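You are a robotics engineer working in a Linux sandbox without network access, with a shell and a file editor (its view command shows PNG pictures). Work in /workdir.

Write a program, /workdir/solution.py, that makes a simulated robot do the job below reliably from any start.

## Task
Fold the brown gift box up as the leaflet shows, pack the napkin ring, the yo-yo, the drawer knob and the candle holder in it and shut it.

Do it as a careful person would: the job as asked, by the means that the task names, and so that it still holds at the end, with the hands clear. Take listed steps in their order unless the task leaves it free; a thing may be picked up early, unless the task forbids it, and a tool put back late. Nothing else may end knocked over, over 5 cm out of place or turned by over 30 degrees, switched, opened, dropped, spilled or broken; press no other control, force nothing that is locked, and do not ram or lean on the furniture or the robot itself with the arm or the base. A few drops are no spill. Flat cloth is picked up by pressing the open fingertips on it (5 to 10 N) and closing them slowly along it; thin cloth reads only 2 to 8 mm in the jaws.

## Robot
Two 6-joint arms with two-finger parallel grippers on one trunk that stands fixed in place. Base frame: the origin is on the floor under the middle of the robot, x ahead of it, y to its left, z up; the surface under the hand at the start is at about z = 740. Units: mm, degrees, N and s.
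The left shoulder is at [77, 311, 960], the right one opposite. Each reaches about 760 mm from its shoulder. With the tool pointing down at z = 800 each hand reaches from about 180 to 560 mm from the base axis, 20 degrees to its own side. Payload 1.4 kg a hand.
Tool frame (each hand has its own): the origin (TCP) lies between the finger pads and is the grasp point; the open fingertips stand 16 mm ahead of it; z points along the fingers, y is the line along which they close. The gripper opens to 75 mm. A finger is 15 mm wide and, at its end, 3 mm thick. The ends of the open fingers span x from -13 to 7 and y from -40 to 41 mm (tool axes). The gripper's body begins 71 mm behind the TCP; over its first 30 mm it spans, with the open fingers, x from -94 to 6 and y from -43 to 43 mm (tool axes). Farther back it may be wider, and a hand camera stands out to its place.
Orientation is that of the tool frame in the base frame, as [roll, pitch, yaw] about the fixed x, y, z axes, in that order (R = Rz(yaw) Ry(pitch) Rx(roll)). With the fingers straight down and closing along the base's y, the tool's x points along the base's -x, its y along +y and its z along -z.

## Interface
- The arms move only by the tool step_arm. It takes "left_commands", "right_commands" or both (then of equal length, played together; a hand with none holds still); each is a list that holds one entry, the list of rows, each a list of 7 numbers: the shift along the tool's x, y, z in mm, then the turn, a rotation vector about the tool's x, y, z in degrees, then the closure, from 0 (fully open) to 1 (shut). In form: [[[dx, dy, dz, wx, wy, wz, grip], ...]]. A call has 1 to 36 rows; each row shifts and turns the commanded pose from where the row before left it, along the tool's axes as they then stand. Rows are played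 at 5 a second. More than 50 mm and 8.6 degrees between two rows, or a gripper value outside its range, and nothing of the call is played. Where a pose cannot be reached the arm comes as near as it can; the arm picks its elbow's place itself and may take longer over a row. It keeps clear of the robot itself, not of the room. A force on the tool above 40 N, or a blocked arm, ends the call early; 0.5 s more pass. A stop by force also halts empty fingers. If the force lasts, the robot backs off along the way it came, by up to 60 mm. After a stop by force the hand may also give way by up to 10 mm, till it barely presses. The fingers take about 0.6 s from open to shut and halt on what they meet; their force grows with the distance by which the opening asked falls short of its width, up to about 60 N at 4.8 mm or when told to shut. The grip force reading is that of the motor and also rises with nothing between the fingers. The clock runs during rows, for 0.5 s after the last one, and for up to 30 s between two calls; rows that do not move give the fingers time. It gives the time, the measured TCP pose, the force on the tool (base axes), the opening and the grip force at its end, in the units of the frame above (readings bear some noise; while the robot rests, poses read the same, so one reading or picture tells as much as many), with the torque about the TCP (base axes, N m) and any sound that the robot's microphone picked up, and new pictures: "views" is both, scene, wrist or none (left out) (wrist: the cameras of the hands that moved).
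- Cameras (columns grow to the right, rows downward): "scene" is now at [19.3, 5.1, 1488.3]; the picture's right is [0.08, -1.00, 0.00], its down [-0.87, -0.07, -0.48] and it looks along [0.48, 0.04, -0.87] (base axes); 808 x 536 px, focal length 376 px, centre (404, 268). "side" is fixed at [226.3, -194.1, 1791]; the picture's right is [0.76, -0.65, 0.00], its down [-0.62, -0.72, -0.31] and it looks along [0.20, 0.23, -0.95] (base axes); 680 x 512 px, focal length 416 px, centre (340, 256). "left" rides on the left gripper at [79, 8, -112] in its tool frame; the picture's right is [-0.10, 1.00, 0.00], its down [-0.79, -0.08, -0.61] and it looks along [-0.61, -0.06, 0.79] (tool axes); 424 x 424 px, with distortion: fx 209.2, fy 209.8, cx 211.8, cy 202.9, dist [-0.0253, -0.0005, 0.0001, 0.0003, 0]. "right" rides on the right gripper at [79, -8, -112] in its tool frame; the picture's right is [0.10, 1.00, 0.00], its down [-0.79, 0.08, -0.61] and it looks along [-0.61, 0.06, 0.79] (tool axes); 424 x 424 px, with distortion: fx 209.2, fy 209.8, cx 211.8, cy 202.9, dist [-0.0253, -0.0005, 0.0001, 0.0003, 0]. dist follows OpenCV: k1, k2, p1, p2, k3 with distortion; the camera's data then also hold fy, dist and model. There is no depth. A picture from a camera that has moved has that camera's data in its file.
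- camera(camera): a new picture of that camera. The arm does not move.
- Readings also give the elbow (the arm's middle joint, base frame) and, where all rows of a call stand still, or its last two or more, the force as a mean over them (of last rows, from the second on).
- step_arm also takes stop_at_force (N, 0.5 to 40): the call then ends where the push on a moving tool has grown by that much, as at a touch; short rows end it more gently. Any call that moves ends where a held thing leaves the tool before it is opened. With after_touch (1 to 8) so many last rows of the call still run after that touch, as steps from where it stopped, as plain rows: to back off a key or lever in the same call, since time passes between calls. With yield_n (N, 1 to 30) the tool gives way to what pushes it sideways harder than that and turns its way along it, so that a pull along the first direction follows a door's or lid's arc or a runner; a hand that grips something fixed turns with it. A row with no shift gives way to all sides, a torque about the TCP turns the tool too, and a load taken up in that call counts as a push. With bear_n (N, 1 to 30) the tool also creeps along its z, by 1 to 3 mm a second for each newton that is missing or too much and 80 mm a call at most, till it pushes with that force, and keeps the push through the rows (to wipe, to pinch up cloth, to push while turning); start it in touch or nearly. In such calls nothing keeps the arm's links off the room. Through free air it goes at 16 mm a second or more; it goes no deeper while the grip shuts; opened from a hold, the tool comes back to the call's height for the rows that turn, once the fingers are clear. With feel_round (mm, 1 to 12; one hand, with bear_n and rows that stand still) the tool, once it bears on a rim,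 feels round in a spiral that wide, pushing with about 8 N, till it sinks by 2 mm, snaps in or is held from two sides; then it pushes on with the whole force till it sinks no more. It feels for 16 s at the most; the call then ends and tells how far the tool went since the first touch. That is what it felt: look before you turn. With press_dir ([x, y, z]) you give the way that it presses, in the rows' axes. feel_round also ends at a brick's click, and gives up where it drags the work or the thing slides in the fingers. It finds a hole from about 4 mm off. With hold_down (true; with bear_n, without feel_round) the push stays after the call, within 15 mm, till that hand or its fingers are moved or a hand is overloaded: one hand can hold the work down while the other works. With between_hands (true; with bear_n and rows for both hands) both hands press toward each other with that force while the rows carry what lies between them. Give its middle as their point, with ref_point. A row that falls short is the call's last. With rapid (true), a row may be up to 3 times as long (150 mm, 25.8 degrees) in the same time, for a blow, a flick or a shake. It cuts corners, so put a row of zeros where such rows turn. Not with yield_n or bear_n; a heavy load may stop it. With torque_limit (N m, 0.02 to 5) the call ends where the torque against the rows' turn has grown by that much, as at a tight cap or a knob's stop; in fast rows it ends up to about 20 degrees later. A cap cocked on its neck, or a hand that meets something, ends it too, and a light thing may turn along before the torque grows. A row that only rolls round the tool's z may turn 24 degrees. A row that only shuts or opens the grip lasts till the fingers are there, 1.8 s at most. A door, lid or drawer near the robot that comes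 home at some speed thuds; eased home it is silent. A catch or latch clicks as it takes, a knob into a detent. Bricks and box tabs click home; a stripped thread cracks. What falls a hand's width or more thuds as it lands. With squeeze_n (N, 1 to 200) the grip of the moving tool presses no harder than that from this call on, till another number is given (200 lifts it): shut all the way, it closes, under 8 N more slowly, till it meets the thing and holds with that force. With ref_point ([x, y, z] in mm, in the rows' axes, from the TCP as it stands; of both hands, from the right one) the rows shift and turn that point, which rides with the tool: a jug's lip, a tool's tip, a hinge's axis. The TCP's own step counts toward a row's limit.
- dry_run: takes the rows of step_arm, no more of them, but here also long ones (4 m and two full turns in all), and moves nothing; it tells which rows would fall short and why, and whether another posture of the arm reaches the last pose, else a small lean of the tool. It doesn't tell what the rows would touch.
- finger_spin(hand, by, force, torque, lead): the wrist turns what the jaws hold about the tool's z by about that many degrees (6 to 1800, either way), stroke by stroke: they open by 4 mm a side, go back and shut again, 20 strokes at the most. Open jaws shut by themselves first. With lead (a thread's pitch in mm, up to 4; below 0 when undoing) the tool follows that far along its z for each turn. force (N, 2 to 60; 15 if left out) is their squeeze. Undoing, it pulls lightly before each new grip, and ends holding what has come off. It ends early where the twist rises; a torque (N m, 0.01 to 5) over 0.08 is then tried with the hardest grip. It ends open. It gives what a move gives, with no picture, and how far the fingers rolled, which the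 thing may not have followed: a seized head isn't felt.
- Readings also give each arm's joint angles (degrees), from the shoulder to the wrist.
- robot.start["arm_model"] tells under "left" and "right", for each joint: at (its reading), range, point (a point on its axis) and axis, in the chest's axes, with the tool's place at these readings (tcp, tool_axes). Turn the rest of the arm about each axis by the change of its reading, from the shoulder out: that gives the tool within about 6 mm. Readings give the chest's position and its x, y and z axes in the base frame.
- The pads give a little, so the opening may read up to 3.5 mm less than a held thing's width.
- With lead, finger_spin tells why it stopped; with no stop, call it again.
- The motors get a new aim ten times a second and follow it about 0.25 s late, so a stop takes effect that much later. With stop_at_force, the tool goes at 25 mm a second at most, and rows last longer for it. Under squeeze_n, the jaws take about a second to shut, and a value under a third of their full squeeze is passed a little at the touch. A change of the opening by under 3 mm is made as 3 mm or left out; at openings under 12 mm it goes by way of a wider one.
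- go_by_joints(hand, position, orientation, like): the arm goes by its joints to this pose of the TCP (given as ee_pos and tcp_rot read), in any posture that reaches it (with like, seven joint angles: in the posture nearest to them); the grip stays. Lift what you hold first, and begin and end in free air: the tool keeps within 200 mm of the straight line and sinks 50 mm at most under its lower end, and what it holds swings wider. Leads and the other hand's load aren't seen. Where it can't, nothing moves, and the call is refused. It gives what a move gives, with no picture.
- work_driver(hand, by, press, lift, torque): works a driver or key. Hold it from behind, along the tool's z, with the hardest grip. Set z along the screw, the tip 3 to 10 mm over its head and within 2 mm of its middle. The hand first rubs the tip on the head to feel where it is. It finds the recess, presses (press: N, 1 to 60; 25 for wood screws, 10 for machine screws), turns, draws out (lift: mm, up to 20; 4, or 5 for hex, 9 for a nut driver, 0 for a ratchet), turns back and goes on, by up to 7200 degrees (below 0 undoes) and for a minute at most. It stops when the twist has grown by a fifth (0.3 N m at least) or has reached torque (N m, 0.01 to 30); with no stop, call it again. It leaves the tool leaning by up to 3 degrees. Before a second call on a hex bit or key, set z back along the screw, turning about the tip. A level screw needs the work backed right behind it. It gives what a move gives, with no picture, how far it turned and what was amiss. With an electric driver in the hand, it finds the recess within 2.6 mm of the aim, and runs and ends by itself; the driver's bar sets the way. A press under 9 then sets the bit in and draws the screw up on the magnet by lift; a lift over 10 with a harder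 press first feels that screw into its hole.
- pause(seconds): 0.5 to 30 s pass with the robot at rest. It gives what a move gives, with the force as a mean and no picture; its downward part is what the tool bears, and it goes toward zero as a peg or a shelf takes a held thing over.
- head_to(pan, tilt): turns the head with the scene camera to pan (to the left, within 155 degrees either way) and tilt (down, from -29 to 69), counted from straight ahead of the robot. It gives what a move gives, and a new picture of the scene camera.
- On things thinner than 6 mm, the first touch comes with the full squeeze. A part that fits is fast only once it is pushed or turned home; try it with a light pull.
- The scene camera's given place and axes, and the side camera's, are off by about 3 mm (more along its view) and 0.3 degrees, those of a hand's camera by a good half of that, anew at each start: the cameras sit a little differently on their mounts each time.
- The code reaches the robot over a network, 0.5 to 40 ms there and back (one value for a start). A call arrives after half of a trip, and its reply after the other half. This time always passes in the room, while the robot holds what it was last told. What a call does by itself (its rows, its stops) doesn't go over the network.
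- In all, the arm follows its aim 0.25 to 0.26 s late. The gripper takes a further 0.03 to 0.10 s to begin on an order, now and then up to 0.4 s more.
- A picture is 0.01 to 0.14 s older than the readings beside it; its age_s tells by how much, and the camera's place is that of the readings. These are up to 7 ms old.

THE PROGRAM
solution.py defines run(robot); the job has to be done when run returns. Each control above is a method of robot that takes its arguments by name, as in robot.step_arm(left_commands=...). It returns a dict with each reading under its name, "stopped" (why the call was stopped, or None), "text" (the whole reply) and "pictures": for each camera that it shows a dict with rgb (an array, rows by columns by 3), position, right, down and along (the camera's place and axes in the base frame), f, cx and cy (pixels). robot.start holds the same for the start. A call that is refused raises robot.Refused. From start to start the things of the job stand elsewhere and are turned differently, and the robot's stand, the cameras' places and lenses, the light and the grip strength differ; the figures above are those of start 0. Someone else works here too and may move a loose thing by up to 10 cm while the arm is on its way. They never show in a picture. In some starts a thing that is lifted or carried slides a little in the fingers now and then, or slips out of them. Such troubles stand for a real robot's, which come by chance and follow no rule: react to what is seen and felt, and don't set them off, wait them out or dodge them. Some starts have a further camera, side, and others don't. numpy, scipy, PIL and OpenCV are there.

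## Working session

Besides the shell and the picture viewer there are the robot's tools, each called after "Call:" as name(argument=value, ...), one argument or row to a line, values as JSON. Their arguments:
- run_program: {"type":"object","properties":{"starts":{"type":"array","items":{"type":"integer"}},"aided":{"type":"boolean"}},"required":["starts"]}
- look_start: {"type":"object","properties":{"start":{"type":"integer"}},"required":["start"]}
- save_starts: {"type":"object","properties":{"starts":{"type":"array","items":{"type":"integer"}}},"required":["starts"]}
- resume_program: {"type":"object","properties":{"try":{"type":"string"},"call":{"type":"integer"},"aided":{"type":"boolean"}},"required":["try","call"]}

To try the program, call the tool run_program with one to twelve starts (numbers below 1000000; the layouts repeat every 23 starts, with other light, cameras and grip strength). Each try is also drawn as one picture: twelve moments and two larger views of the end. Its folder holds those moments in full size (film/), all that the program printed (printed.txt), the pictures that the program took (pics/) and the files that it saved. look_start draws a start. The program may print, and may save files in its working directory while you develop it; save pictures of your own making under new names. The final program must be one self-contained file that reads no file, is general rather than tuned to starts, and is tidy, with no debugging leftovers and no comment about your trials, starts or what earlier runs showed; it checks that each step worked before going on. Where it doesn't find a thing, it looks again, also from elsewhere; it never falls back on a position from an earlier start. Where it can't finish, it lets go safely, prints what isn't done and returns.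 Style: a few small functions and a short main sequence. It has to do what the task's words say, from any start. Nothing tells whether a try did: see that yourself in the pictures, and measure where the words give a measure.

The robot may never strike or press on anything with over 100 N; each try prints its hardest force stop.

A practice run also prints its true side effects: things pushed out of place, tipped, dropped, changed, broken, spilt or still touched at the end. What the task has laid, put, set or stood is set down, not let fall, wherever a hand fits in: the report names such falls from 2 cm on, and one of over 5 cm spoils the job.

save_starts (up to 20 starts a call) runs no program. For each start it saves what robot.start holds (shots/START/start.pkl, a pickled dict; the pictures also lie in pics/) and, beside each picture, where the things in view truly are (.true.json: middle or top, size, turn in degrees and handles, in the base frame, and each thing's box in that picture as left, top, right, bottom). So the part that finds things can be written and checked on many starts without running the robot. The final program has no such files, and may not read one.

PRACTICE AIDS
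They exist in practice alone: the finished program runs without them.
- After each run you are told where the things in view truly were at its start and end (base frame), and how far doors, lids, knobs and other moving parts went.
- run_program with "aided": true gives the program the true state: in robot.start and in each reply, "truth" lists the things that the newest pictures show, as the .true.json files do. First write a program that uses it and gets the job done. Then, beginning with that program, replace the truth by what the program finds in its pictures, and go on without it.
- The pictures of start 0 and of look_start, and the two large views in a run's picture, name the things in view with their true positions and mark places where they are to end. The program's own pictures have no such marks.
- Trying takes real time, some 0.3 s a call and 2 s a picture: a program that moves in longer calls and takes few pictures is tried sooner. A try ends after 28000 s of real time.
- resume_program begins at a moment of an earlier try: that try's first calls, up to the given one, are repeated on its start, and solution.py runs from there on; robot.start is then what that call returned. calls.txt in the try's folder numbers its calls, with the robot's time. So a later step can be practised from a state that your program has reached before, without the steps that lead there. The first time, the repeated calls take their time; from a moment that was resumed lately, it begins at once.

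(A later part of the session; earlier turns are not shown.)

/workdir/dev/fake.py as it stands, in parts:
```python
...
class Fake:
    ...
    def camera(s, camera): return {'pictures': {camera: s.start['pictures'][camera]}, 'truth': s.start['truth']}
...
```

```bash
cd /workdir && sed -n 860,1300p solution.py
```

```text
        if self.folds[hand + " front ear"] < 78:
            self.push_ear(hand, frame.sub(0, 0, 0, -1), lean, tool(-15, -90, 8))

    def push_ear(self, hand, frame, lean, upright):
        """Push an ear round with a finger, low at first so that the side does not give way instead."""
        def way(angle, off=0, lift=0):
            turn, share = lean @ rot(Z, angle), np.clip(angle / 95, 0, 1) ** 2
            R, height, ahead = rot(Y, 37 - 12 * share) @ upright, 11 + 18 * share, -turn @ X
            hull = FINGER @ R.T
            off += 1.5 + (hull[hull @ lean @ Z < 46 - height] @ ahead).max()
            at = (HALF_WIDTH, 58.2, 1.5 + lift) + turn @ (off, 42 - 4 * share, height)
            return frame.way(at, R, 0, np.clip(angle / 30, 0, 2.5) * ahead * (lift == 0))

        self.hands.travel(hand, way(-25, 8, 4))
        self.hands.move(hand, [way(a) for a in range(-20, 161, 10)], 6)
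        self.hands.move(hand, [way(a, 2, 1) for a in range(160, 105, -18)] + [way(106, 4, 50)], 12)

    def pinch(self, hand, way, gap=36):
        """Take hold of a standing wall."""
        self.hands.travel(hand, way._replace(at=way.at - 50 * way.R[:, 2], gap=gap))
        self.hands.hover(hand, way._replace(gap=gap), 15)
        self.hands.move(hand, [way], wait=5)

    def side_grip(self, wall, y, lean):
        """The point and the tool's axes for pinching a side that stands at an angle, leant toward the front."""
        return xz((HALF_WIDTH, 1.5) + max(16, 14 + abs(lean) / 7) * cs(wall), y), rot(Y, 90 - wall) @ tool(-90, -90, lean)

    def hold_side(self, hand):
        """Pinch a side, set it upright and press the tray down by it."""
        frame = self.box.side(hand)
        self.pinch(hand, frame.way(*self.side_grip(self.angle(hand + " side"), 15, 9)))
        self.hands.move(hand, [frame.way(*self.side_grip(91, 15, 9), 0, -14 * Z)], 5)

    def nudge_side(self, hand):
        """Push a side upright, so that its ears come down level."""
        out, against = (self.box.side(hand).way((x, -30, 33), tool(-90, -50, 35), 0, -push * X)
                        for x, push in ((122, 0), (93, 2)))
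        self.hands.travel(hand, out)
        self.hands.move(hand, [against, against, out], 6)

    def by_a_side(self, plan, leans):
        """Pinch a side with whichever hand and lean reach best, and go along plan(side, lean)."""
        def strain(option):
            ways = plan(*option[1:])
            return self.hands.arm[option[0]].strain([backed(ways[0], 50), *ways])

        options = [(hand, side, lean) for lean in leans for side in ("right", "left") for hand in (side, OTHER[side])]
        hand, *grip = min(options, key=strain)
        ways = plan(*grip)
        self.pinch(hand, ways[0])
        self.hands.move(hand, ways, 6)
        self.hands.let_go(hand)

    def crease_end(self, end):
        """Start the fold of the front or back wall by tipping the tray onto it."""
        pivot = np.array([0, end * HALF_DEPTH, 0])

        def plan(side, lean):
            at, R = self.side_grip(self.angle(side + " side"), end * 25, lean)
            return [self.box.side(side).way(pivot + rot(X, -end * a) @ (at - pivot), rot(X, -end * a) @ R, 0,
                                            -min(a / 3, 7) * Z) for a in (*range(0, 56, 7), *range(56, -1, -7))]

        self.by_a_side(plan, (40, 30, 20, 10) if end > 0 else (-22, -10, 0))

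    def carry(self, place):
        """Slide the tray to a place."""
        start = self.box
        shift, turn = (place.origin - start.origin)[:2], wrap(place.yaw - start.yaw)

        def plan(side, lean):
            grip = self.side_grip(self.angle(side + " side"), 0, lean)
            return [Frame(*(start.origin[:2] + u * shift), start.yaw + u * turn).side(side).way(*grip, 0, -2 * (u > 0) * Z)
                    for u in np.linspace(0, 1, 9)]

        self.by_a_side(plan, (9, 20, 0, -10))

    def at_front(self, at, tilt, gap=0, push=(0, 0), finger=-1):
        """The left hand's inner (-1) or outer fingertip, so far out and up from the front wall's hinge."""
        hinge = self.box.side("left").sub(55, -HALF_DEPTH, -90)
        return hinge.way(xz(at), rot(X, -22) @ tool(90, 0, tilt), gap, xz(push), fingertip(gap, finger))

    def curl_front(self):
        """Raise the front wall by the inner wall, and roll that over the ears."""
        def behind(wall, roll, force):
            tilt = np.interp(wall + roll, (70, 105, 150), (28, 10, 0))
            at = WALL * cs(wall) + 7 * cs(wall + min(0.8 * roll, 90)) + under(wall + roll, tilt, 44, 13)
            return self.at_front(at, tilt, np.clip((roll - 55) * 1.6, 0, 52), force * cs(wall + roll + 90))

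        self.hands.travel("left", self.at_front((112, 12), 28))
        self.hands.move("left", [self.at_front((80, 12), 28)], 10)
        self.hands.move("left", [behind(a, a / 6, a / 30) for a in range(25, 91, 5)], 6)
        self.folds.update({"wall top": 55, "inner wall": 50})
        self.hands.move("left", [behind(90, a, 5.5) for a in range(15, 146, 5)], 5)

    def curl_again(self):
        """Take a curled front wall between the fingers: one sets it upright, the other turns the inner wall down."""
        def astride(wall, height, tilt, gap):
            push = 3 * cs(wall + 90) + (0, (gap - 75) / 10)
            return self.at_front(height * cs(wall) + 1.5 * cs(wall - 90) + (0, 1.5), tilt, gap, push, 1)

        wall = np.clip(self.folds["front wall"], 30, 90)
        self.hands.travel("left", self.at_front((WALL * cs(wall)[0] + 16, 22), 40, 75, finger=1))
        self.hands.move("left", [astride(a, 34, 40, 75) for a in np.linspace(wall, 92, 8)], 6)
        self.hands.move("left", [astride(92, 36 - 22 * u, 35 - 35 * u, 60 - 34 * u) for u in np.linspace(0, 1, 9)], 5)

    def roll_front(self):
        """Roll the front wall over the ears, pinch it double as low as the fingers go and press the tabs home."""
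        hands, low = self.hands, self.at_front((-21, 10), 0, 26, (0, -1))
        self.hold_side("right")
        self.nudge_side("left")
        if self.folds["wall top"]:
            self.curl_again()
        else:
            self.curl_front()
        if hands.arm["left"].error() @ self.box.R @ Y < -14:
            raise Failed("the inner wall is caught on an ear")
        hands.steer({"left": [low]})
        hands.move("left", [low])
        hands.let_go("right")
        hands.move("left", [self.at_front((-8, 10), 0, 8, (0, -1))], wait=6)
        self.press_tabs("left", "right")

    def press_tabs(self, hand, presser):
        """Bear on the wall's top while the hand that pinches it works the tabs over their slots."""
        hands, arm = self.hands, self.hands.arm[hand]
        pinch = Way(arm.point(), arm.way.R)
        hands.move(hand, [pinch._replace(gap=8)])
        hands.bear(presser, self.box.side(presser).way((55, self.box.local(arm.point())[1] + 3, 50), tool(-90, 0, 25)), 18)
        for gap in (8, 5, 0, 8, 0):
            hands.move(hand, [pinch._replace(gap=gap)] * 6 + [pinch._replace(gap=16)], wait=4)
            if "click" in hands.heard:
                self.folds.update(LOCKED)
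                break
        hands.let_go(hand, 70)

    def fold_flap(self, hand, hinge, press, lean, top, dip):
        """Fold a flap of the raised lid right over: the lid is pressed down till the flap lands on a finger."""
        hands, R = self.hands, rot(Y, 44) @ tool(-90, -90, lean)
        hands.travel(hand, hinge.way((62, 0, 16), R), 100)
        hands.touch(hand, hinge.way((62, 0, 2), R), 5)
        hands.move(hand, [hinge.way((x, 0, z), R) for x, z in ((62, 10), (50, 6), (26, 6))], 10)
        hands.travel(OTHER[hand], press._replace(at=press.at + 55 * Z), 100)
        hands.move(OTHER[hand], [press._replace(push=-4 * Z)], 6, wait=0)
        hands.touch(OTHER[hand], press, 16)
        self.sweep(hand, hinge, R, 37, 27, top, dip)
        hands.withdraw(hand, 100)
        hands.rise(OTHER[hand], 100)

    def fold_wing(self, hand):
        press = self.box.side(OTHER[hand]).way((10, 155, 3), tool(-80, -35, 28))
        self.fold_flap(hand, self.box.side(hand).sub(87, 168), press, 18, 185, 6)

    def fold_lid_flap(self):
        press = self.box.way((0, 150, 3), tool(0, -90, 30))
        self.fold_flap("right", self.box.sub(0, 220, 90), press, 0, 94, 2)

    def nudge_back_ears(self):
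        """Push the back ears in: one that stands out jams the back wall."""
        for s in (-1, 1):
            out, against = (self.box.way((56 * s, y, 33), tool(90, 90, 15), 0, -push * Y) for y, push in ((84, 0), (54, 1)))
            self.hands.travel("right", out, 90)
            self.hands.move("right", [against, against, out], 6)

    def raise_lid_again(self):
        """A lid that has been shut before folds too soon: push the back wall upright, then stroke on up the lid."""
        hinge, R = self.box.sub(15, HALF_DEPTH, 90), tool(-90, 0, 40)
        self.hands.travel("right", hinge.way((85, 0, 12), R), 130)
        self.hands.move("right", [hinge.way((45, 0, 8), R)], 10)
        self.hands.crank("right", lambda a, force: hinge.way(xz(under(a, 42, WALL)), R, 0, xz(force * cs(a + 90))), 27, 92)
        self.hands.move("right", [hinge.way(xz((2, WALL + 3) + u * cs(147)), tool(-90, 0, 40 - 0.3 * u), 0, (-4, 0, -u / 30))
                                  for u in range(0, 60, 8)], 5)

    def raise_lid(self):
        """Lift the lid from behind, the back wall first, till it leans over the box."""
        hinge = self.box.sub(15, HALF_DEPTH, 90)

        def behind(wall, lid):
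            tilt, depth = np.interp(wall + lid, (90, 150), (40, 16)), np.interp(wall + lid, (75, 125), (22, 56))
            at = WALL * cs(wall) + under(wall + lid, tilt, 113.5, depth)
            return hinge.way(xz(at), tool(-90, 0, tilt), 0, xz(depth / 20 * cs(wall + lid + 90)))

        self.nudge_back_ears()
        self.hands.travel("right", hinge.way((185, 0, 14), tool(-90, 0, 40)), 130)
        self.hands.move("right", [hinge.way((165, 0, 12), tool(-90, 0, 40))], 10)
        self.hands.move("right", [behind(a, a / 5) for a in range(20, 91, 5)], 10)
        self.hands.move("right", [behind(90, a) for a in range(20, 61, 5)], 5)

    def on_lid(self, lid, span, push=(0, 0)):
        """One fingertip is on the lid's middle, the other is so far ahead along it and so deep under its face."""
        gap, at = np.hypot(*span), (1, WALL + 1.5) + 59 * cs(lid + 90) + 1.5 * cs(lid)
        R = tool(-90, 0, 90 - lid - azimuth(span))
        return self.box.sub(15, HALF_DEPTH, 90).way(xz(at), R, gap, xz(push), fingertip(gap, -1))

    def tuck_flap(self):
        """Hook the leading finger over the lid's flap and lead that in behind the front wall."""
        def hooked(lid, flap):
            push = (flap - 52) / 12 * cs(lid - 77) + cs(lid + 193)
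            return self.on_lid(lid, (54.5, 1.5) + 26 * cs(flap) + 1.5 * cs(flap - 90), push)

        self.hands.move("right", [self.on_lid(57, gap * cs(10), (-1, -1)) for gap in range(15, 73, 8)], 5)
        self.hands.move("right", [hooked(57, a) for a in range(52, 100, 10)], 5)
        self.hands.steer({"right": [hooked(a, 112) for a in (58, 64, 70, 75)]}, 3)
        unhook = [self.on_lid(75 + 5 * u, (48 + 26 * u, 26 - 20 * u), (0, -2 - 2 * u)) for u in np.linspace(0, 1, 6)]
        self.hands.move("right", unhook, 4)

    def shut(self):
        """Tuck the lid's flap in, unless it is in already, while the left hand holds the box; then press the lid home."""
        hands, anchor = self.hands, self.box.way((-18, -54, 50), tool(0, -85, 66))
        if self.folds["lid"] < 70:
            hands.bear("left", anchor, 20)
            if self.folds["lid"] < 20:
                self.raise_lid()
            else:
                self.raise_lid_again()
            self.tuck_flap()
            hands.move("left", [anchor, anchor._replace(at=self.box.at(-18, -95, 58))], 8)
        else:
            hands.travel("right", self.on_lid(70, (74, -10)), 130)
        hands.steer({"right": [self.on_lid(a, (74, -10), (0, -3)) for a in (86, 92)]})
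        hands.rise("right", 100)

    def sight(self, hand, place, R):
        """Where exactly the hand's camera shows the thing that should be at a place on the table."""
        self.hands.travel(hand, grasp(np.maximum(place, (255, -np.inf, 0)), 75, R, 75), 100)
        seen = ThingView(self.picture(hand), place[:2] - 150, place[:2] + 150).on_table(self.box, self.folds, 6)
        for each in seen.values():
            if np.linalg.norm(each - place) < 25:
                return each
        raise Failed("a thing is no longer where it was")

    def pick(self, hand, place, R):
        hands = self.hands
        hands.hover(hand, grasp(place, 52, R, 75), 20)
        hands.hover(hand, grasp(place, 22, R, 75), 15)
        hands.move(hand, [grasp(place, 22, R)], wait=5, squeeze_n=30)
        if not 15 < hands.arm[hand].width < 60:
            raise Failed("the jaws missed a thing")

    def put(self, hand, place, R, height):
        """Set the held thing down from a height, and go back up."""
        hands = self.hands
        hands.hover(hand, grasp(place, height, R), 20)
        hands.hover(hand, grasp(place, 52, R), 10)
        hands.hover(hand, grasp(place, 25, R), 10)
        hands.move(hand, [grasp(place, 21, R)._replace(push=-2 * Z)], 5)
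        hands.move(hand, [grasp(place, 21, R), grasp(place, 21, R, hands.arm[hand].width + 12)], wait=4, squeeze_n=200)
        hands.rise(hand, height)

    def move_thing(self, hand, start, R, route, goal, R_goal, height):
        """Carry a thing low along a route, then at a height to its goal; if that fails, put it back."""
        self.pick(hand, start, R)
        try:
            route = [grasp(start, 64, R), *(grasp(place, 64, R_goal) for place in route)]
            self.hands.move(hand, [*route, grasp(route[-1].at, height - 64, route[-1].R)], 25, wait=0)
            self.put(hand, goal, R_goal, height)
        except Failed:
            if self.hands.arm[hand].width > 15 and self.hands.arm[hand].way.gap == 0:
                self.hands.rise(hand, 120)
                self.put(hand, start, R, 120)
            raise

    def park(self, name):
        """Move a thing out of the way of the folding, to where its hand can take it from straight above."""
        start = self.things[name]
        hand = "left" if start[1] > self.box.origin[1] else "right"
        spots = [np.r_[spot, TABLE] for spot in PARKING[hand]]
        spots = [spot for spot in spots if self.table.vacancy(spot) == max(map(self.table.vacancy, spots))]

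        def lean(place, tilt, turn):
            heading = azimuth((60, 300 * SIDE[hand]) - place[:2]) if tilt > 0 else 180 - SIDE[hand] * turn
            return tool(heading, heading, tilt)

        def plan(option):
            return [grasp(place, z, lean(place, *option[1:])) for place in (start, option[0]) for z in (22, 64, 100)]

        goal, *grip = self.hands.arm[hand].choose(plan, [(spot, *grip) for grip in GRIPS for spot in spots])
        height = 64 if self.folds["left side"] < 45 else 115
        R = lean(start, *grip)
        self.move_thing(hand, self.sight(hand, start, R), R, [], goal, lean(goal, *grip), height)

    def clear_away(self, name):
        del self.last_seen[name]
        if in_the_way(self.find(name)):
            self.park(name)

    def pack(self, name):
        """Put a thing in its place in the box, going round the open lid. Tells whether it went there."""
        start, (x, y, heading) = self.find(name), PLACES[name]
        hand = "left" if start[1] > self.box.origin[1] else "right"
        arm, R_goal = self.hands.arm[hand], self.box.R @ tool(heading)

        def plan(R):
            return [grasp(start, z, R) for z in (22, 100)]

        R = arm.choose(plan, [tool(180 - SIDE[hand] * turn) for turn in (0, 30, -30, 60)])
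        if arm.strain(plan(R)) > 6:
            self.park(name)
            return False
        route = [(x, -125)] if hand == "left" else [(-150, min(self.box.local(start)[1], 330)), (-140, 80)]
        route = [self.box.at(*each) for each in route]
        self.move_thing(hand, self.sight(hand, start, R), R, route, self.box.at(x, y, 3), R_goal, 87)
        return True

    def repack(self, name, found):
        """Move a thing that has fallen into the box to its place there."""
        (x, y, heading), names = PLACES[name], list(PLACES)
        packed = [PLACES[each][:2] for each in names[:names.index(name)]]

        def clearance(turn):
            tips = found + np.outer((-42, 42), cs(turn + 90))
            return min([((HALF_WIDTH, HALF_DEPTH) - abs(np.r_[tips, tips - 32 * cs(turn)])).min(),
                        *(np.linalg.norm(tips - other, axis=1).min() - 24 for other in packed)])

        turn = max(range(-90, 91, 10), key=clearance)
        hand, start, R = "left" if turn < 0 else "right", self.box.at(*found, 3), self.box.R @ tool(turn)
        self.hands.travel(hand, grasp(start, 87, R, 75), 110)
        self.move_thing(hand, start, R, [], self.box.at(x, y, 3), self.box.R @ tool(heading), 87)
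        return True

    # ------------------------------------------------------------ the leaflet's steps

    def lay_out(self):
        self.hands.robot.head_to(pan=GAZES[-1][0], tilt=GAZES[-1][1])
        self.look()
        self.calibrate()
        for name in PLACES:
            self.find(name)
        self.bring(FOLDING_POSE)
        self.calibrate()

    def raise_sides(self):
        for hand in SIDE:
            self.fold(FOLDING_POSE, partial(self.crease_side, hand), {f"{hand} side": 14})
        for hand in SIDE:
            self.fold(FOLDING_POSE, partial(self.fold_side, hand), {f"{hand} side": 78})

    def turn_ears_in(self):
        for hand in SIDE:
            self.fold(FOLDING_POSE, partial(self.fold_ears, hand),
                      {f"{hand} side": 64, f"{hand} back ear": 87, f"{hand} front ear": 87})
        self.fold(FOLDING_POSE, partial(self.crease_end, 1), {"back wall": 19})

    def lock_front(self):
        self.bring(ROLLING_POSE)
        self.fold(ROLLING_POSE, partial(self.crease_end, -1), {"front wall": 22})
        self.hands.heard = ""
        for _ in range(4):
            self.bring(ROLLING_POSE, 30)
            self.attempt(self.roll_front, {"front wall": 89})
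            if "click" in self.hands.heard and self.folds["front wall"] > 65:
                self.folds.update(LOCKED)
                self.loose -= set(LOCKED)
                return
        raise Failed("the inner wall's tabs would not lock")

    def fold_lid(self):
        self.bring(WING_POSE)
        for hand in SIDE:
            self.fold(WING_POSE, partial(self.fold_wing, hand), {f"{hand} wing": 96})
        self.bring(PACKING_POSE)
        self.fold(PACKING_POSE, self.fold_lid_flap, {"flap": 54})

    def pack_things(self):
        for name, place in PLACES.items():
            before, found = self.edges_inside(), None
            for _ in range(6):
                put = self.attempt(partial(self.pack, name) if found is None else partial(self.repack, name, found))
                found = self.newcomer(before) if put or name not in self.things else None
                if found is not None and np.linalg.norm(found - place[:2]) < (25 if put else 10):
                    break
            if found is None:
                raise Failed(f"the {name} could not be packed")
        self.last_seen.clear()

    def shut_lid(self):
        for _ in range(4):
            self.attempt(self.shut, {"back wall": 88, "lid": 92})
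            if self.folds["back wall"] + self.folds["lid"] > 173:
                return
            self.bring(PACKING_POSE, 45)
        raise Failed("the lid would not stay shut")


def run(robot):
    job = Job(Hands(robot))
    steps = {"laying the blank out": job.lay_out,
             "raising the sides": job.raise_sides,
             "turning the ears in": job.turn_ears_in,
             "locking the front wall": job.lock_front,
             "folding the lid's wings and flap": job.fold_lid,
             "packing the things": job.pack_things,
             "shutting the lid": job.shut_lid}
    for done, step in enumerate(steps.values()):
        try:
            step()
        except (Failed, robot.Refused) as trouble:
            with suppress(Failed, robot.Refused):
                job.hands.recover()
            print(f"Stopped: {trouble}. Not done: {', '.join(list(steps)[done:])}.")
            return
    print("The box is folded, packed and shut.")
```

```bash
cd /workdir && sed -n 386,406p runs/129_start111/calls.txt; echo; awk '$4=="camera"{printf "%s@%d ", $1, $2} $4=="go_by_joints"{printf "[GO %s] ", $1}' runs/129_start121/calls.txt; echo; ls runs/129_start111/pics | tail -30; cat dev/show.py; cat mk.sh fin.sh; cat dev/f1.py; cat src/z_dev.py | head -120
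```

```text
386 748.7 s step_arm
387 752.0 s step_arm
388 755.6 s step_arm
389 758.9 s step_arm
390 758.9 s camera
391 762.0 s step_arm
392 763.9 s step_arm
393 765.0 s step_arm
394 767.4 s step_arm
395 769.4 s step_arm
396 773.1 s step_arm
397 774.2 s step_arm
398 775.0 s go_by_joints
399 776.7 s step_arm
400 779.4 s step_arm
401 780.1 s go_by_joints
402 780.1 s camera
403 783.7 s step_arm
404 785.7 s step_arm
405 786.8 s step_arm
406 789.1 s step_arm

4@6 6@10 8@12 10@14 12@17 14@21 16@25 18@27 20@29 22@33 24@36 28@41 46@67 50@72 [GO 68] [GO 70] 71@103 75@108 93@134 97@139 115@166 119@171 137@197 153@235 155@239 157@242 159@244 161@247 163@251 165@254 167@257 169@259 171@262 173@266 189@308 205@351 238@404 271@458 291@515 311@572 323@602 334@624 346@654 389@746 399@769 449@842 488@906 500@935 531@988 534@992 537@998 541@1003 555@1029 559@1033 575@1061 579@1065 596@1097 600@1102 617@1133 665@1229 
391_scene.json
391_scene.png
433_scene.json
433_scene.png
445_scene.json
445_scene.png
497_scene.json
497_scene.png
509_scene.json
509_scene.png
540_scene.json
540_scene.png
544_left.json
544_left.png
561_scene.json
561_scene.png
565_left.json
565_left.png
582_scene.json
582_scene.png
586_right.json
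586_right.png
601_scene.json
601_scene.png
605_right.json
605_right.png
620_scene.json
620_scene.png
670_scene.json
670_scene.png
import sys,glob,pickle,cv2,numpy as np
sys.path.insert(0,'/workdir/dev')
from mont import mont
# show.py run cols width spec...   spec: 3r / 3l / 3s / 3d [:x0,y0,x1,y1]
run=sorted(glob.glob('/workdir/runs/*'))[int(sys.argv[1])] if sys.argv[1].startswith('-') else glob.glob(f'/workdir/runs/{sys.argv[1]}*')[0]
ims=[]
for s in sys.argv[4:]:
    s,*crop=s.split(':'); c={'r':'right','l':'left','s':'scene','d':'side'}[s[-1]]
    im=pickle.load(open(f'{run}/snap{int(s[:-1]):03d}_{c}.pkl','rb'))['pictures'][c]['rgb'][...,::-1].copy()
    b=list(map(int,crop[0].split(','))) if crop else {'s':(250,100,560,400),'d':(190,110,510,420)}.get(s[-1],(0,0,424,300))
    im=im[b[1]:b[3],b[0]:b[2]]; w=int(sys.argv[3])
    im=cv2.resize(im,(w,im.shape[0]*w//im.shape[1]),interpolation=cv2.INTER_CUBIC)
    im=((im/255.)**.8*255).astype('u1')
    cv2.putText(im,s,(5,20),0,.7,(0,0,255),2); ims.append(im)
mont(ims,int(sys.argv[2]),'/workdir/v/m.png')
#!/bin/bash
cd /workdir; cat src/[a-c]_*.py src/z_dev.py src/y_job.py "$@" dev/guard.py > solution.py; python3 -m py_compile solution.py
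#!/bin/bash
cd /workdir; cat src/[a-d]_*.py > solution.py; python3 -m py_compile solution.py
def run(robot):
    j = DevJob(robot); j.loud = (); j.script()


# ================= development rig (not part of the final program)
import pickle, glob, os
LOG = open('log.txt', 'w')
np.set_printoptions(precision=0, suppress=True, linewidth=200)
def log(*a): print(*a, file=LOG, flush=True)
BALLS = [((0, 0, 12), 6, 1), ((-10, 0, -20), 16, 1), ((-25, 0, -48), 24, 1)] + [((x, y, -78), 22, 0) for x in (-15, -44, -72) for y in (-22, 22)] + [((-44, 0, z), 32, 0) for z in (-110, -140, -170)] + [((84, 0, -118), 22, 0), ((20, 0, -105), 12, 0), ((50, 0, -105), 12, 0)]
BALLS += [((x, y * k, z), r, 0) for x, y, z, r in ((-88, 50, -64, 12), (12, 46, -60, 10), (-40, 52, -70, 14), (-64, 50, -68, 12), (-14, 50, -66, 12)) for k in (1, -1)]
def balls(hand, q, gap):
    p, R = forward(hand, q); out = [[*(p + R @ (np.array(c) + [0, s * f * gap / 2, 0])), r] for c, r, f in BALLS for s in ((-1, 1) if f else (1,))]
    R = rot(Z, -SIDE[hand] * q[0]); p = np.array([60, 300 * SIDE[hand], 960]) + R @ (20, 0, 0)
    for bend, link, bs in ((q[1], (0, 0, 264), []), (q[2] - 90, (245, 0, 60), [(-121, 0, 14, 52)]), (q[3], (74, 0, 0), [(7, 0, 67, 34), (-26, 0, 66, 34), (-60, 0, 9, 47)])):
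        R = R @ rot(Y, bend); p = p + R @ link; out += [[*(p + R @ b[:3]), b[3]] for b in bs]
    return np.array(out)
LEAF = Frame(565, 25, -85)
def leaflet(A):
    L = LEAF.local(A[:, :3]); return (np.hypot(np.maximum(L[:, 0], 0), np.maximum(np.maximum(L[:, 2] * .578 - L[:, 1] * .816, 0), L[:, 2] - 265)) - A[:, 3]).min()
class Counter:
    def __init__(s, robot): s.robot = robot; s.k = 0; s.start = s.last = robot.start; s.Refused = getattr(robot, 'Refused', Exception)
    def __getattr__(s, a):
        f = getattr(s.robot, a)
        def call(**kw):
            r = f(**kw); s.k += 1
            s.reply = r
            if 'clock' in r: s.last = r
            return r
        return call
class Virtual:
    def __init__(s, n): s.start = pickle.load(open(f'/workdir/shots/{n}/start.pkl', 'rb')); s.n = n
class DevHands(Hands):
    verbose = 1; quiet = True
    def __init__(s, robot):
        s.virtual = isinstance(robot, Virtual)
        if 'left_ee_pos' in robot.start: super().__init__(Counter(robot))
        else: s.robot = Counter(robot)
    def play(s, ways, speed=35, wait=2, **limits):
        import sys
        f = sys._getframe(1); names = []
        while f and len(names) < 2:
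            if f.f_code.co_name not in ('move', 'm', 'play'): names.append(f.f_code.co_name)
            f = f.f_back
        if s.virtual:
            for hand, ws in ways.items():
                arm, oth = s.arm[hand], s.arm[OTHER[hand]]
                st = arm.steps(ws, max(speed, 25)); m = min((10 - arm.strain([w]), i) for i, w in enumerate(st)); d = lf = 999
                O = balls(oth.hand, oth.goal, oth.way.gap)
                for w in st:
                    arm.rows(w); A = balls(hand, arm.goal, w.gap)
                    if len(ways) == 1: d = min(d, (np.linalg.norm(A[:, None, :3] - O[None, :, :3], axis=2) - A[:, 3:] - O[:, 3]).min())
                    lf = min(lf, leaflet(A))
                arm.q = arm.goal + FLEX * arm.lead + BACKLASH * arm.sense
                s.worst = np.minimum(getattr(s, 'worst', 99), (m[0], d, lf))
                if s.verbose and (m[0] < 6 or d < 5 or lf < 10):
                    w = st[m[1]]; log('!!', hand[0], '<'.join(names), f'room {m[0]:.0f} arms {d:.0f} leaf {lf:.0f}', w.at, inverse(hand, w.at - w.R @ w.tip, w.R))
            return
        h0 = len(s.heard); B = s.job.box or FOLDING_POSE; ok = True
        try: super().play(ways, speed, wait, **limits)
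        except Failed as e: ok = False; err = e
        extra = [l for l in s.heard[h0:].replace('clock', '\nclock').split('\n') if l and not l.startswith(('left_', 'right_', 'chest', 'head', 'clock', 'stops so far')) and 'joints allow' not in l]
        if extra: log('   TEXT', names, extra)
        for hand, ws in ways.items():
            arm, w = s.arm[hand], ws[-1]
            if not ok or (not s.quiet and names[0] not in ('hover', 'rise', 'travel', 'withdraw', 'crank', 'touch', 'steer')):
                log(f"{s.robot.last['clock']:.0f}", hand[0], '<'.join(names), B.local(arm.point(w.tip)), 'e', (arm.point(w.tip) - w.at) @ B.R, 'F', np.array(s.robot.last[hand + '_wrist_force']) @ B.R, f'w{arm.width:.1f}', '' if ok else 'STOP')
        if not ok: raise err
        if names[0] in ('hover', 'withdraw', 'calibrate', 'rise') and wait >= 2:
            for hand in ways:
                a = s.arm[hand]
                if not a.way.push.any():
                    with open('free.txt', 'a') as f: print(int(hand == 'left'), ['hover', 'withdraw', 'calibrate', 'rise'].index(names[0]), *np.round(np.r_[a.q, a.aim, a.sense, a.goal], 3).tolist(), file=f)
        if not s.quiet and names[0] in getattr(s.job, 'film', {}): s.job.snap(*s.job.film[names[0]])
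    def hover(s, hand, way, speed=35):
        super().hover(hand, way, speed); e = s.arm[hand].error()
        if not s.virtual and np.linalg.norm(e) > 5: log("   hover error", hand[0], e @ s.job.box.R)
    def crank(s, hand, path, start, end):
        tr = []
        def p(a, f):
            if f and not s.virtual:
                tip = s.arm[hand].point(); r = min(range(start, end + 1), key=lambda a: np.linalg.norm(path(a, 0).at - tip))
                t = path(0, 0).at - path(180, 0).at; t[2] = 0; t = cs(r)[0] * t / np.linalg.norm(t) + cs(r)[1] * Z
                tr.append(f'{r}{(tip - path(r, 0).at) @ t:+.0f}:{f:.0f}')
            return path(a, f)
        f = super().crank(hand, p, start, end)
        if not s.quiet or getattr(s, 'cranks', 0) or max(abs(int(re.search(r'[+-]\d+', x)[0])) for x in tr or ['+0']) > 6 or len(tr) > 30: log('   crank', *tr)
        return f
    def steer(s, ways, *a, **k):
        k0 = s.robot.k; super().steer(ways, *a, **k)
        if not s.quiet: log('   steer', s.robot.k - k0, *[f'{h[0]} e {s.arm[h].error() @ s.job.box.R} push {s.arm[h].way.push @ s.job.box.R}' for h in ways])
    def touch(s, hand, way, force):
        super().touch(hand, way, force)
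        if not s.quiet: log('   height', hand[0], round(s.arm[hand].shift[2], 1))
class Dev:
    """mixin: truth, snapshots, marks"""
    n = 0
    def note(s, r):
        t = r.get('truth') or []
        t = t['things'] if isinstance(t, dict) else t
        seen = {x['name'].replace('brown gift box ', '').replace('brown gift ', '').replace('lid wing', 'wing').replace('lid flap', 'flap'): x for x in t}
        s.T = {**getattr(s, 'T', {}), **seen}; return seen
    def snap(s, *cams):
        for c in cams:
            s.picture(c); log(f'   #{s.n - 1}', ' '.join(f"{ab(n)}={t['now']:.0f}" for n, t in sorted(s.seen.items()) if 'now' in t and abs(t['now']) > 1.5))
    def mark(s, name):
        log('MARK', name, 'call', s.hands.robot.k); s.save(name)
    def save(s, name):
        pickle.dump({'job': {k: v for k, v in s.__dict__.items() if k not in ('hands', 'robot', 'box', 'table', 'view', 'empty', 'loud', 'film')}, 'box': (*s.box.origin[:2], s.box.yaw), 'k': s.hands.robot.k,
                     'arms': {h: {**a.__dict__, 'way': tuple(a.way), 'views': []} for h, a in s.hands.arm.items()}}, open(f'mark_{name}.pkl', 'wb'))
    def load(s, run, name):
        d = pickle.load(open(glob.glob(f'/workdir/runs/{run}*/mark_{name}.pkl')[0], 'rb'))
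        d['job'].pop('loud', 0); s.__dict__.update(d['job']); s.box = Frame(*d['box']); s.n = 0; s.hands.robot.k = d['k']; s.hands.arm = {}; s.hands.heard = ''; s.hands.lost = set(); s.hands.robot.last = {'clock': 0}
        for h, a in d['arms'].items():
            s.hands.arm[h] = Arm.__new__(Arm); s.hands.arm[h].__dict__.update({**a, 'way': Way(*a['way'])})
ab = lambda n: ''.join(w[0] for w in n.split()).upper() if n != 'lid' else 'LID'
```

```bash
cd /workdir && sed -n 50,72p runs/129_start121/calls.txt; cat > dev/peek.py <<'EOF'
def run(robot):
    print(robot.start.get("stopped"))
    print(robot.start["text"])
    for c in ("scene", "left", "right"):
        robot.camera(camera=c)
EOF
cp dev/peek.py solution.py
```

```text
50 72.7 s camera
51 74.0 s step_arm
52 75.2 s step_arm
53 76.7 s step_arm
54 77.8 s step_arm
55 80.5 s step_arm
56 82.3 s step_arm
57 84.4 s step_arm
58 85.5 s step_arm
59 86.6 s step_arm
60 89.0 s step_arm
61 90.1 s step_arm
62 91.6 s step_arm
63 92.8 s step_arm
64 93.9 s step_arm
65 95.6 s step_arm
66 98.1 s step_arm
67 100.7 s step_arm
68 101.4 s go_by_joints
69 102.5 s step_arm
70 103.2 s go_by_joints
71 103.3 s camera
72 106.2 s step_arm
```

Call:
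resume_program(
  try="129_start111",
  call=395,
)

```text
start 111: the program ran to its end; ended at 769 s after 3 calls; force stops 1, the hardest at 40 N; side effects: none; picture: runs/130_start111/film.png
truly, at the start (base frame, mm): brown gift box middle [347.0, -32.0, 741.0], turned -79.0 degrees; napkin ring middle [329.0, 215.0, 754.0], turned -133.0 degrees; brown gift box inside top [349.0, -31.0, 743.0], turned -79.0 degrees; yo-yo middle [467.0, 254.0, 754.0], turned -50.0 degrees; drawer knob middle [250.0, -196.0, 753.0], turned -14.0 degrees; candle holder middle [285.0, -392.0, 753.0], turned -139.0 degrees; brown gift box left side middle [325.0, 80.0, 741.0], turned to 0.0 degrees (shut 90.0, open 0.0); brown gift box right side middle [369.0, -144.0, 741.0], turned to 0.0 degrees (shut 90.0, open 0.0); brown gift box right front ear middle [284.0, -160.0, 741.0], turned to -0.0 degrees (shut 90.0, open 0.0); brown gift box left back ear middle [408.0, 96.0, 741.0], turned to 0.0 degrees (shut 90.0, open 0.0); brown gift box left front ear middle [240.0, 64.0, 741.0], turned to -0.0 degrees (shut 90.0, open 0.0); brown gift box right back ear middle [451.0, -128.0, 741.0], turned to 0.0 degrees (shut 90.0, open 0.0); brown gift box back wall middle [430.0, -16.0, 741.0], turned to -0.0 degrees (shut 90.0, open 0.0); brown gift box front wall middle [264.0, -48.0, 741.0], turned to -0.0 degrees (shut 90.0, open 0.0); brown gift box left lid wing middle [490.0, 102.0, 741.0], turned to 0.0 degrees (shut 90.0, open 0.0); brown gift box wall top middle [239.0, -53.0, 741.0], turned to -0.0 degrees (shut 90.0, open 0.0)
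truly, at the end (base frame, mm): brown gift box middle [309.0, -64.0, 741.0], turned -86.0 degrees; napkin ring middle [343.0, 283.0, 754.0], turned -133.0 degrees; brown gift box inside top [311.0, -64.0, 743.0], turned -86.0 degrees; yo-yo middle [467.0, 254.0, 754.0], turned -50.0 degrees; drawer knob middle [353.0, -443.0, 753.0], turned -14.0 degrees; candle holder middle [427.0, -444.0, 753.0], turned -139.0 degrees; brown gift box right lid wing middle [477.0, -157.0, 772.0], turned to 1.4 degrees (shut 90.0, open 0.0); brown gift box right back ear middle [372.0, -127.0, 764.0], turned to 88.2 degrees (shut 90.0, open 0.0); brown gift box lid middle [467.0, -53.0, 771.0], turned to -0.1 degrees (shut 90.0, open 0.0); brown gift box lid flap middle [539.0, -49.0, 792.0], turned to 0.2 degrees (shut 90.0, open 0.0); brown gift box back wall middle [392.0, -59.0, 748.0], turned to 16.8 degrees (shut 90.0, open 0.0); brown gift box right side middle [315.0, -156.0, 764.0], turned to 88.8 degrees (shut 90.0, open 0.0); brown gift box left lid wing middle [460.0, 30.0, 787.0], turned to 100.8 degrees (shut 90.0, open 0.0); brown gift box left back ear middle [363.0, 6.0, 764.0], turned to 88.0 degrees (shut 90.0, open 0.0); brown gift box right front ear middle [255.0, -132.0, 765.0], turned to 89.6 degrees (shut 90.0, open 0.0); brown gift box inner wall middle [254.0, -68.0, 765.0], turned to 96.8 degrees (shut 90.0, open 0.0)
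truly, parts that move: brown gift box left side turns from 90 (shut) to 0 (open) degrees: 0 at the start, -0.1 to 141.9 on the way, 88.8 at the end; brown gift box right side turns from 90 (shut) to 0 (open) degrees: 0 at the start, -0.1 to 141.9 on the way, 88.8 at the end; brown gift box right front ear turns from 90 (shut) to 0 (open) degrees: -0 at the start, -15.8 to 159.7 on the way, 89.6 at the end; brown gift box left back ear turns from 90 (shut) to 0 (open) degrees: 0 at the start, -15.7 to 167.7 on the way, 88 at the end; brown gift box left front ear turns from 90 (shut) to 0 (open) degrees: -0 at the start, -15.7 to 162.7 on the way, 89.6 at the end; brown gift box right back ear turns from 90 (shut) to 0 (open) degrees: 0 at the start, -15.8 to 167.1 on the way, 88.2 at the end; brown gift box back wall turns from 90 (shut) to 0 (open) degrees: -0 at the start, -0.3 to 29.5 on the way, 16.8 at the end; brown gift box front wall turns from 90 (shut) to 0 (open) degrees: -0 at the start, -0 to 90.2 on the way, 89.4 at the end
stopped in row 8 (right hand): the force on the tool passed its limit at 40 N (the readings are from after the stop); the commanded pose is now the measured one
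clock: 769.4
left_ee_pos: [310.3, 420.7, 937.9]
left_tcp_rot: [-180.0, 2.1, 179.5]
left_wrist_force: [0.4, 0.5, -0.2]
left_ft_torque: [0.04, -0.01, 0.0]
left_gripper_width: 0.0
left_finger_force: 45.5
left_joint angles: [-22.7, 9.0, 0.0, 104.2, 64.9, 89.1, -23.1]
left_elbow: [115.9, 323.9, 1221.1]
right_ee_pos: [476.6, -183.9, 764.3]
right_tcp_rot: [133.4, 14.8, 168.9]
right_wrist_force: [1.2, 0.0, 0.3]
right_ft_torque: [0.04, 0.01, 0.0]
right_gripper_width: 0.0
right_finger_force: 0.1
right_joint angles: [-0.7, 46.0, 0.0, 106.7, 2.7, 46.9, 13.8]
right_elbow: [270.0, -303.0, 1143.0]
right joints allow a turn about the tool's z of: [100.0, -130.0]
chest position: [-0.1, -0.2, 960.1]
chest axes: [[1.0, 0.0, 0.0], [0.0, 1.0, 0.0], [0.0, 0.0, 1.0]]
head pan, tilt: [-2.9, 64.0]
stops so far: 1, the hardest at 40 N
stopped in row 8 (right hand): the force on the tool passed its limit at 40 N (the readings are from after the stop); the commanded pose is now the measured one
```

```bash
cd /workdir && ls runs/130_start111/pics runs/130_start111/film; python3 - <<'EOF'
import cv2,glob,numpy as np
fs=sorted(glob.glob('runs/130_start111/pics/*.png'))
print(fs)
ims=[]
for f in fs:
    im=cv2.imread(f)
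    if 'scene' in f: im=im[80:400,280:640]
    if 'left' in f or 'side' in f: continue
    ims.append(cv2.resize(im,(im.shape[1]*560//im.shape[0],560),interpolation=cv2.INTER_CUBIC))
cv2.imwrite('v/m.png',np.hstack(ims[-2:]))
EOF
```

```text
runs/130_start111/film:
00_0s.png
01_39s.png
02_64s.png
03_99s.png
04_140s.png
05_183s.png
06_266s.png
07_331s.png
08_458s.png
09_638s.png
10_710s.png
11_769s.png

runs/130_start111/pics:
448_scene.json
448_scene.png
449_left.json
449_left.png
450_right.json
450_right.png
['runs/130_start111/pics/448_scene.png', 'runs/130_start111/pics/449_left.png', 'runs/130_start111/pics/450_right.png']
```

View /workdir/v/m.png

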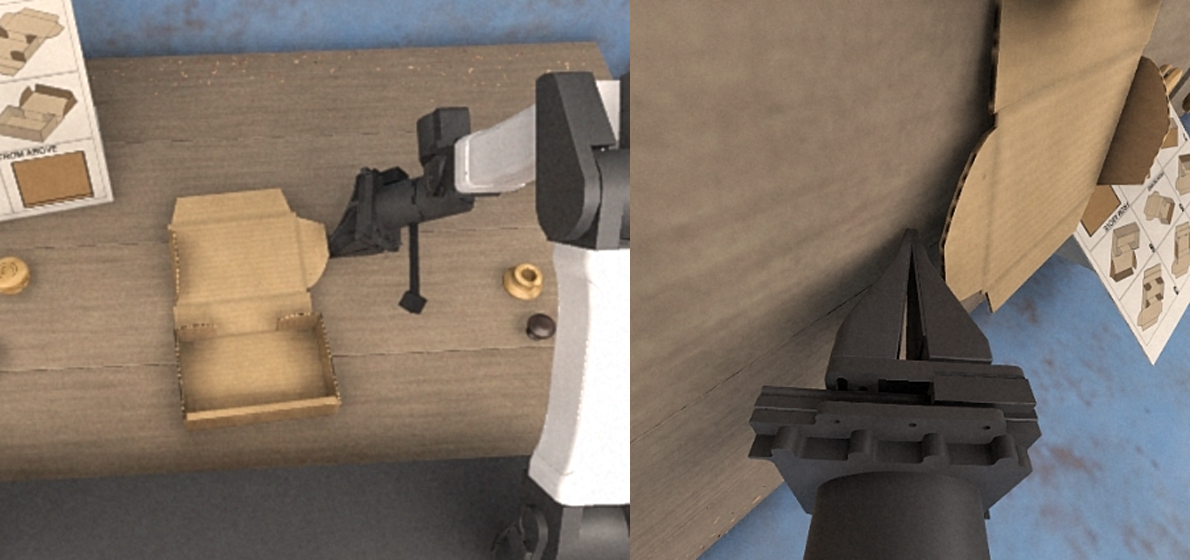

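Call:
resume_program(
  try="129_start121",
  call=57,
)

```text
start 121: the program ran to its end; ended at 84 s after 3 calls; force stops 0; side effects: none; picture: runs/131_start121/film.png
truly, at the start (base frame, mm): brown gift box middle [452.0, -10.0, 741.0], turned -70.0 degrees; napkin ring middle [436.0, 200.0, 754.0], turned -112.0 degrees; brown gift box inside top [454.0, -10.0, 743.0], turned -70.0 degrees; yo-yo middle [306.0, 176.0, 754.0], turned -39.0 degrees; drawer knob middle [434.0, -240.0, 753.0], turned 69.0 degrees; candle holder middle [449.0, -375.0, 753.0], turned -159.0 degrees; brown gift box right front ear middle [410.0, -147.0, 741.0], turned to -0.0 degrees (shut 90.0, open 0.0); brown gift box inner wall middle [325.0, -57.0, 741.0], turned to 0.0 degrees (shut 90.0, open 0.0); brown gift box wall top middle [349.0, -48.0, 741.0], turned to -0.0 degrees (shut 90.0, open 0.0); brown gift box front wall middle [373.0, -39.0, 741.0], turned to -0.0 degrees (shut 90.0, open 0.0); brown gift box right side middle [491.0, -118.0, 741.0], turned to 0.0 degrees (shut 90.0, open 0.0); brown gift box left front ear middle [332.0, 67.0, 741.0], turned to -0.0 degrees (shut 90.0, open 0.0); brown gift box left side middle [413.0, 97.0, 741.0], turned to 0.0 degrees (shut 90.0, open 0.0); brown gift box right back ear middle [570.0, -89.0, 741.0], turned to 0.0 degrees (shut 90.0, open 0.0); brown gift box left back ear middle [492.0, 125.0, 741.0], turned to 0.0 degrees (shut 90.0, open 0.0); brown gift box back wall middle [531.0, 18.0, 741.0], turned to -0.0 degrees (shut 90.0, open 0.0)
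truly, at the end (base frame, mm): brown gift box middle [452.0, -10.0, 741.0], turned -70.0 degrees; napkin ring middle [436.0, 200.0, 754.0], turned -112.0 degrees; brown gift box inside top [454.0, -10.0, 743.0], turned -70.0 degrees; yo-yo middle [309.0, 181.0, 754.0], turned -36.0 degrees; drawer knob middle [434.0, -240.0, 753.0], turned 69.0 degrees; candle holder middle [434.0, -445.0, 753.0], turned -159.0 degrees; brown gift box left front ear middle [332.0, 67.0, 741.0], turned to -0.0 degrees (shut 90.0, open 0.0); brown gift box left side middle [413.0, 97.0, 741.0], turned to 0.0 degrees (shut 90.0, open 0.0); brown gift box left back ear middle [492.0, 125.0, 741.0], turned to 0.0 degrees (shut 90.0, open 0.0); brown gift box front wall middle [373.0, -39.0, 741.0], turned to -0.0 degrees (shut 90.0, open 0.0); brown gift box wall top middle [349.0, -48.0, 741.0], turned to -0.0 degrees (shut 90.0, open 0.0); brown gift box inner wall middle [325.0, -57.0, 741.0], turned to 0.0 degrees (shut 90.0, open 0.0); brown gift box left lid wing middle [573.0, 144.0, 741.0], turned to 0.0 degrees (shut 90.0, open 0.0); brown gift box back wall middle [531.0, 18.0, 741.0], turned to -0.0 degrees (shut 90.0, open 0.0); brown gift box lid middle [606.0, 46.0, 741.0], turned to -0.0 degrees (shut 90.0, open 0.0); brown gift box right front ear middle [410.0, -147.0, 741.0], turned to -0.0 degrees (shut 90.0, open 0.0)
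truly, parts that move: brown gift box right front ear turns from 90 (shut) to 0 (open) degrees: -0 at the start, -0 to -0 on the way, -0 at the end; brown gift box inner wall turns from 90 (shut) to 0 (open) degrees: 0 at the start, 0 to 0 on the way, 0 at the end; brown gift box wall top turns from 90 (shut) to 0 (open) degrees: -0 at the start, -0 to -0 on the way, -0 at the end; brown gift box front wall turns from 90 (shut) to 0 (open) degrees: -0 at the start, -0 to -0 on the way, -0 at the end; brown gift box right side turns from 90 (shut) to 0 (open) degrees: 0 at the start, 0 to 0 on the way, 0 at the end; brown gift box left front ear turns from 90 (shut) to 0 (open) degrees: -0 at the start, -0 to -0 on the way, -0 at the end; brown gift box left side turns from 90 (shut) to 0 (open) degrees: 0 at the start, 0 to 0 on the way, 0 at the end; brown gift box right back ear turns from 90 (shut) to 0 (open) degrees: 0 at the start, 0 to 0 on the way, 0 at the end
None
clock: 84.4
left_ee_pos: [305.8, 175.8, 879.1]
left_tcp_rot: [-179.5, 1.1, 178.2]
left_wrist_force: [-0.8, -0.6, -1.8]
left_mean force: [-0.17, -0.42, -1.53]
left_ft_torque: [-0.01, -0.01, 0.02]
left_gripper_width: 0.0
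left_finger_force: 45.2
left_joint angles: [23.4, 12.7, 0.0, 113.8, 52.3, 90.0, 21.6]
left_elbow: [131.9, 269.0, 1218.0]
right_ee_pos: [308.1, -418.4, 941.4]
right_tcp_rot: [175.9, -1.2, -178.4]
right_wrist_force: [0.9, -0.7, -0.1]
right_mean force: [0.26, -0.03, -0.04]
right_ft_torque: [0.01, 0.0, -0.01]
right_gripper_width: 45.1
right_finger_force: 0.1
right_joint angles: [-23.6, 12.5, 0.0, 99.9, 70.5, 86.8, -25.2]
right_elbow: [130.9, -331.0, 1217.9]
left joints allow a turn about the tool's z of: [150.0, -100.0]
chest position: [0.1, -0.0, 959.9]
chest axes: [[1.0, 0.0, 0.0], [0.0, 1.0, 0.0], [0.0, 0.0, 1.0]]
head pan, tilt: [-3.1, 64.1]
```

Call:
resume_program(
  try="129_start121",
  call=56,
)

```text
start 121: the program ran to its end; ended at 82 s after 3 calls; force stops 0; side effects: none; picture: runs/132_start121/film.png
truly, at the start (base frame, mm): brown gift box middle [452.0, -10.0, 741.0], turned -70.0 degrees; napkin ring middle [436.0, 200.0, 754.0], turned -112.0 degrees; brown gift box inside top [454.0, -10.0, 743.0], turned -70.0 degrees; yo-yo middle [306.0, 176.0, 754.0], turned -39.0 degrees; drawer knob middle [434.0, -240.0, 753.0], turned 69.0 degrees; candle holder middle [449.0, -375.0, 753.0], turned -159.0 degrees; brown gift box right front ear middle [410.0, -147.0, 741.0], turned to -0.0 degrees (shut 90.0, open 0.0); brown gift box inner wall middle [325.0, -57.0, 741.0], turned to 0.0 degrees (shut 90.0, open 0.0); brown gift box wall top middle [349.0, -48.0, 741.0], turned to -0.0 degrees (shut 90.0, open 0.0); brown gift box front wall middle [373.0, -39.0, 741.0], turned to -0.0 degrees (shut 90.0, open 0.0); brown gift box right side middle [491.0, -118.0, 741.0], turned to 0.0 degrees (shut 90.0, open 0.0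); brown gift box left front ear middle [332.0, 67.0, 741.0], turned to -0.0 degrees (shut 90.0, open 0.0); brown gift box left side middle [413.0, 97.0, 741.0], turned to 0.0 degrees (shut 90.0, open 0.0); brown gift box right back ear middle [570.0, -89.0, 741.0], turned to 0.0 degrees (shut 90.0, open 0.0); brown gift box left back ear middle [492.0, 125.0, 741.0], turned to 0.0 degrees (shut 90.0, open 0.0); brown gift box back wall middle [531.0, 18.0, 741.0], turned to -0.0 degrees (shut 90.0, open 0.0)
truly, at the end (base frame, mm): brown gift box middle [452.0, -10.0, 741.0], turned -70.0 degrees; napkin ring middle [436.0, 200.0, 754.0], turned -112.0 degrees; brown gift box inside top [454.0, -10.0, 743.0], turned -70.0 degrees; yo-yo middle [309.0, 181.0, 754.0], turned -36.0 degrees; drawer knob middle [434.0, -240.0, 753.0], turned 69.0 degrees; candle holder middle [434.0, -445.0, 753.0], turned -159.0 degrees; brown gift box left front ear middle [332.0, 67.0, 741.0], turned to -0.0 degrees (shut 90.0, open 0.0); brown gift box left side middle [413.0, 97.0, 741.0], turned to 0.0 degrees (shut 90.0, open 0.0); brown gift box left back ear middle [492.0, 125.0, 741.0], turned to 0.0 degrees (shut 90.0, open 0.0); brown gift box front wall middle [373.0, -39.0, 741.0], turned to -0.0 degrees (shut 90.0, open 0.0); brown gift box wall top middle [349.0, -48.0, 741.0], turned to -0.0 degrees (shut 90.0, open 0.0); brown gift box inner wall middle [325.0, -57.0, 741.0], turned to 0.0 degrees (shut 90.0, open 0.0); brown gift box left lid wing middle [573.0, 144.0, 741.0], turned to 0.0 degrees (shut 90.0, open 0.0); brown gift box back wall middle [531.0, 18.0, 741.0], turned to -0.0 degrees (shut 90.0, open 0.0); brown gift box lid middle [606.0, 46.0, 741.0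], turned to -0.0 degrees (shut 90.0, open 0.0); brown gift box right front ear middle [410.0, -147.0, 741.0], turned to -0.0 degrees (shut 90.0, open 0.0)
truly, parts that move: brown gift box right front ear turns from 90 (shut) to 0 (open) degrees: -0 at the start, -0 to -0 on the way, -0 at the end; brown gift box inner wall turns from 90 (shut) to 0 (open) degrees: 0 at the start, 0 to 0 on the way, 0 at the end; brown gift box wall top turns from 90 (shut) to 0 (open) degrees: -0 at the start, -0 to -0 on the way, -0 at the end; brown gift box front wall turns from 90 (shut) to 0 (open) degrees: -0 at the start, -0 to -0 on the way, -0 at the end; brown gift box right side turns from 90 (shut) to 0 (open) degrees: 0 at the start, 0 to 0 on the way, 0 at the end; brown gift box left front ear turns from 90 (shut) to 0 (open) degrees: -0 at the start, -0 to -0 on the way, -0 at the end; brown gift box left side turns from 90 (shut) to 0 (open) degrees: 0 at the start, 0 to 0 on the way, 0 at the end; brown gift box right back ear turns from 90 (shut) to 0 (open) degrees: 0 at the start, 0 to 0 on the way, 0 at the end
stopped in row 3 (left hand): the held thing left the tool; the commanded pose is now the measured one
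clock: 82.3
left_ee_pos: [307.3, 174.4, 806.8]
left_tcp_rot: [-179.7, 0.8, 178.3]
left_wrist_force: [0.0, -0.7, -1.6]
left_ft_torque: [0.03, -0.03, 0.01]
left_gripper_width: 30.7
left_finger_force: 0.1
left_joint angles: [23.5, 21.6, 0.0, 120.9, 36.7, 90.0, 21.8]
left_elbow: [167.1, 253.0, 1206.0]
right_ee_pos: [307.3, -418.4, 941.3]
right_tcp_rot: [175.8, -1.3, -178.5]
right_wrist_force: [2.9, -0.6, 0.2]
right_ft_torque: [0.01, -0.05, -0.02]
right_gripper_width: 45.1
right_finger_force: 0.0
right_joint angles: [-23.7, 12.4, 0.0, 99.9, 70.6, 86.7, -25.2]
right_elbow: [130.0, -331.0, 1218.1]
left joints allow a turn about the tool's z of: [150.0, -100.0]
chest position: [0.1, -0.0, 959.9]
chest axes: [[1.0, 0.0, 0.0], [0.0, 1.0, 0.0], [0.0, 0.0, 1.0]]
head pan, tilt: [-3.1, 64.1]
stopped in row 3 (left hand): the held thing left the tool; the commanded pose is now the measured one
```

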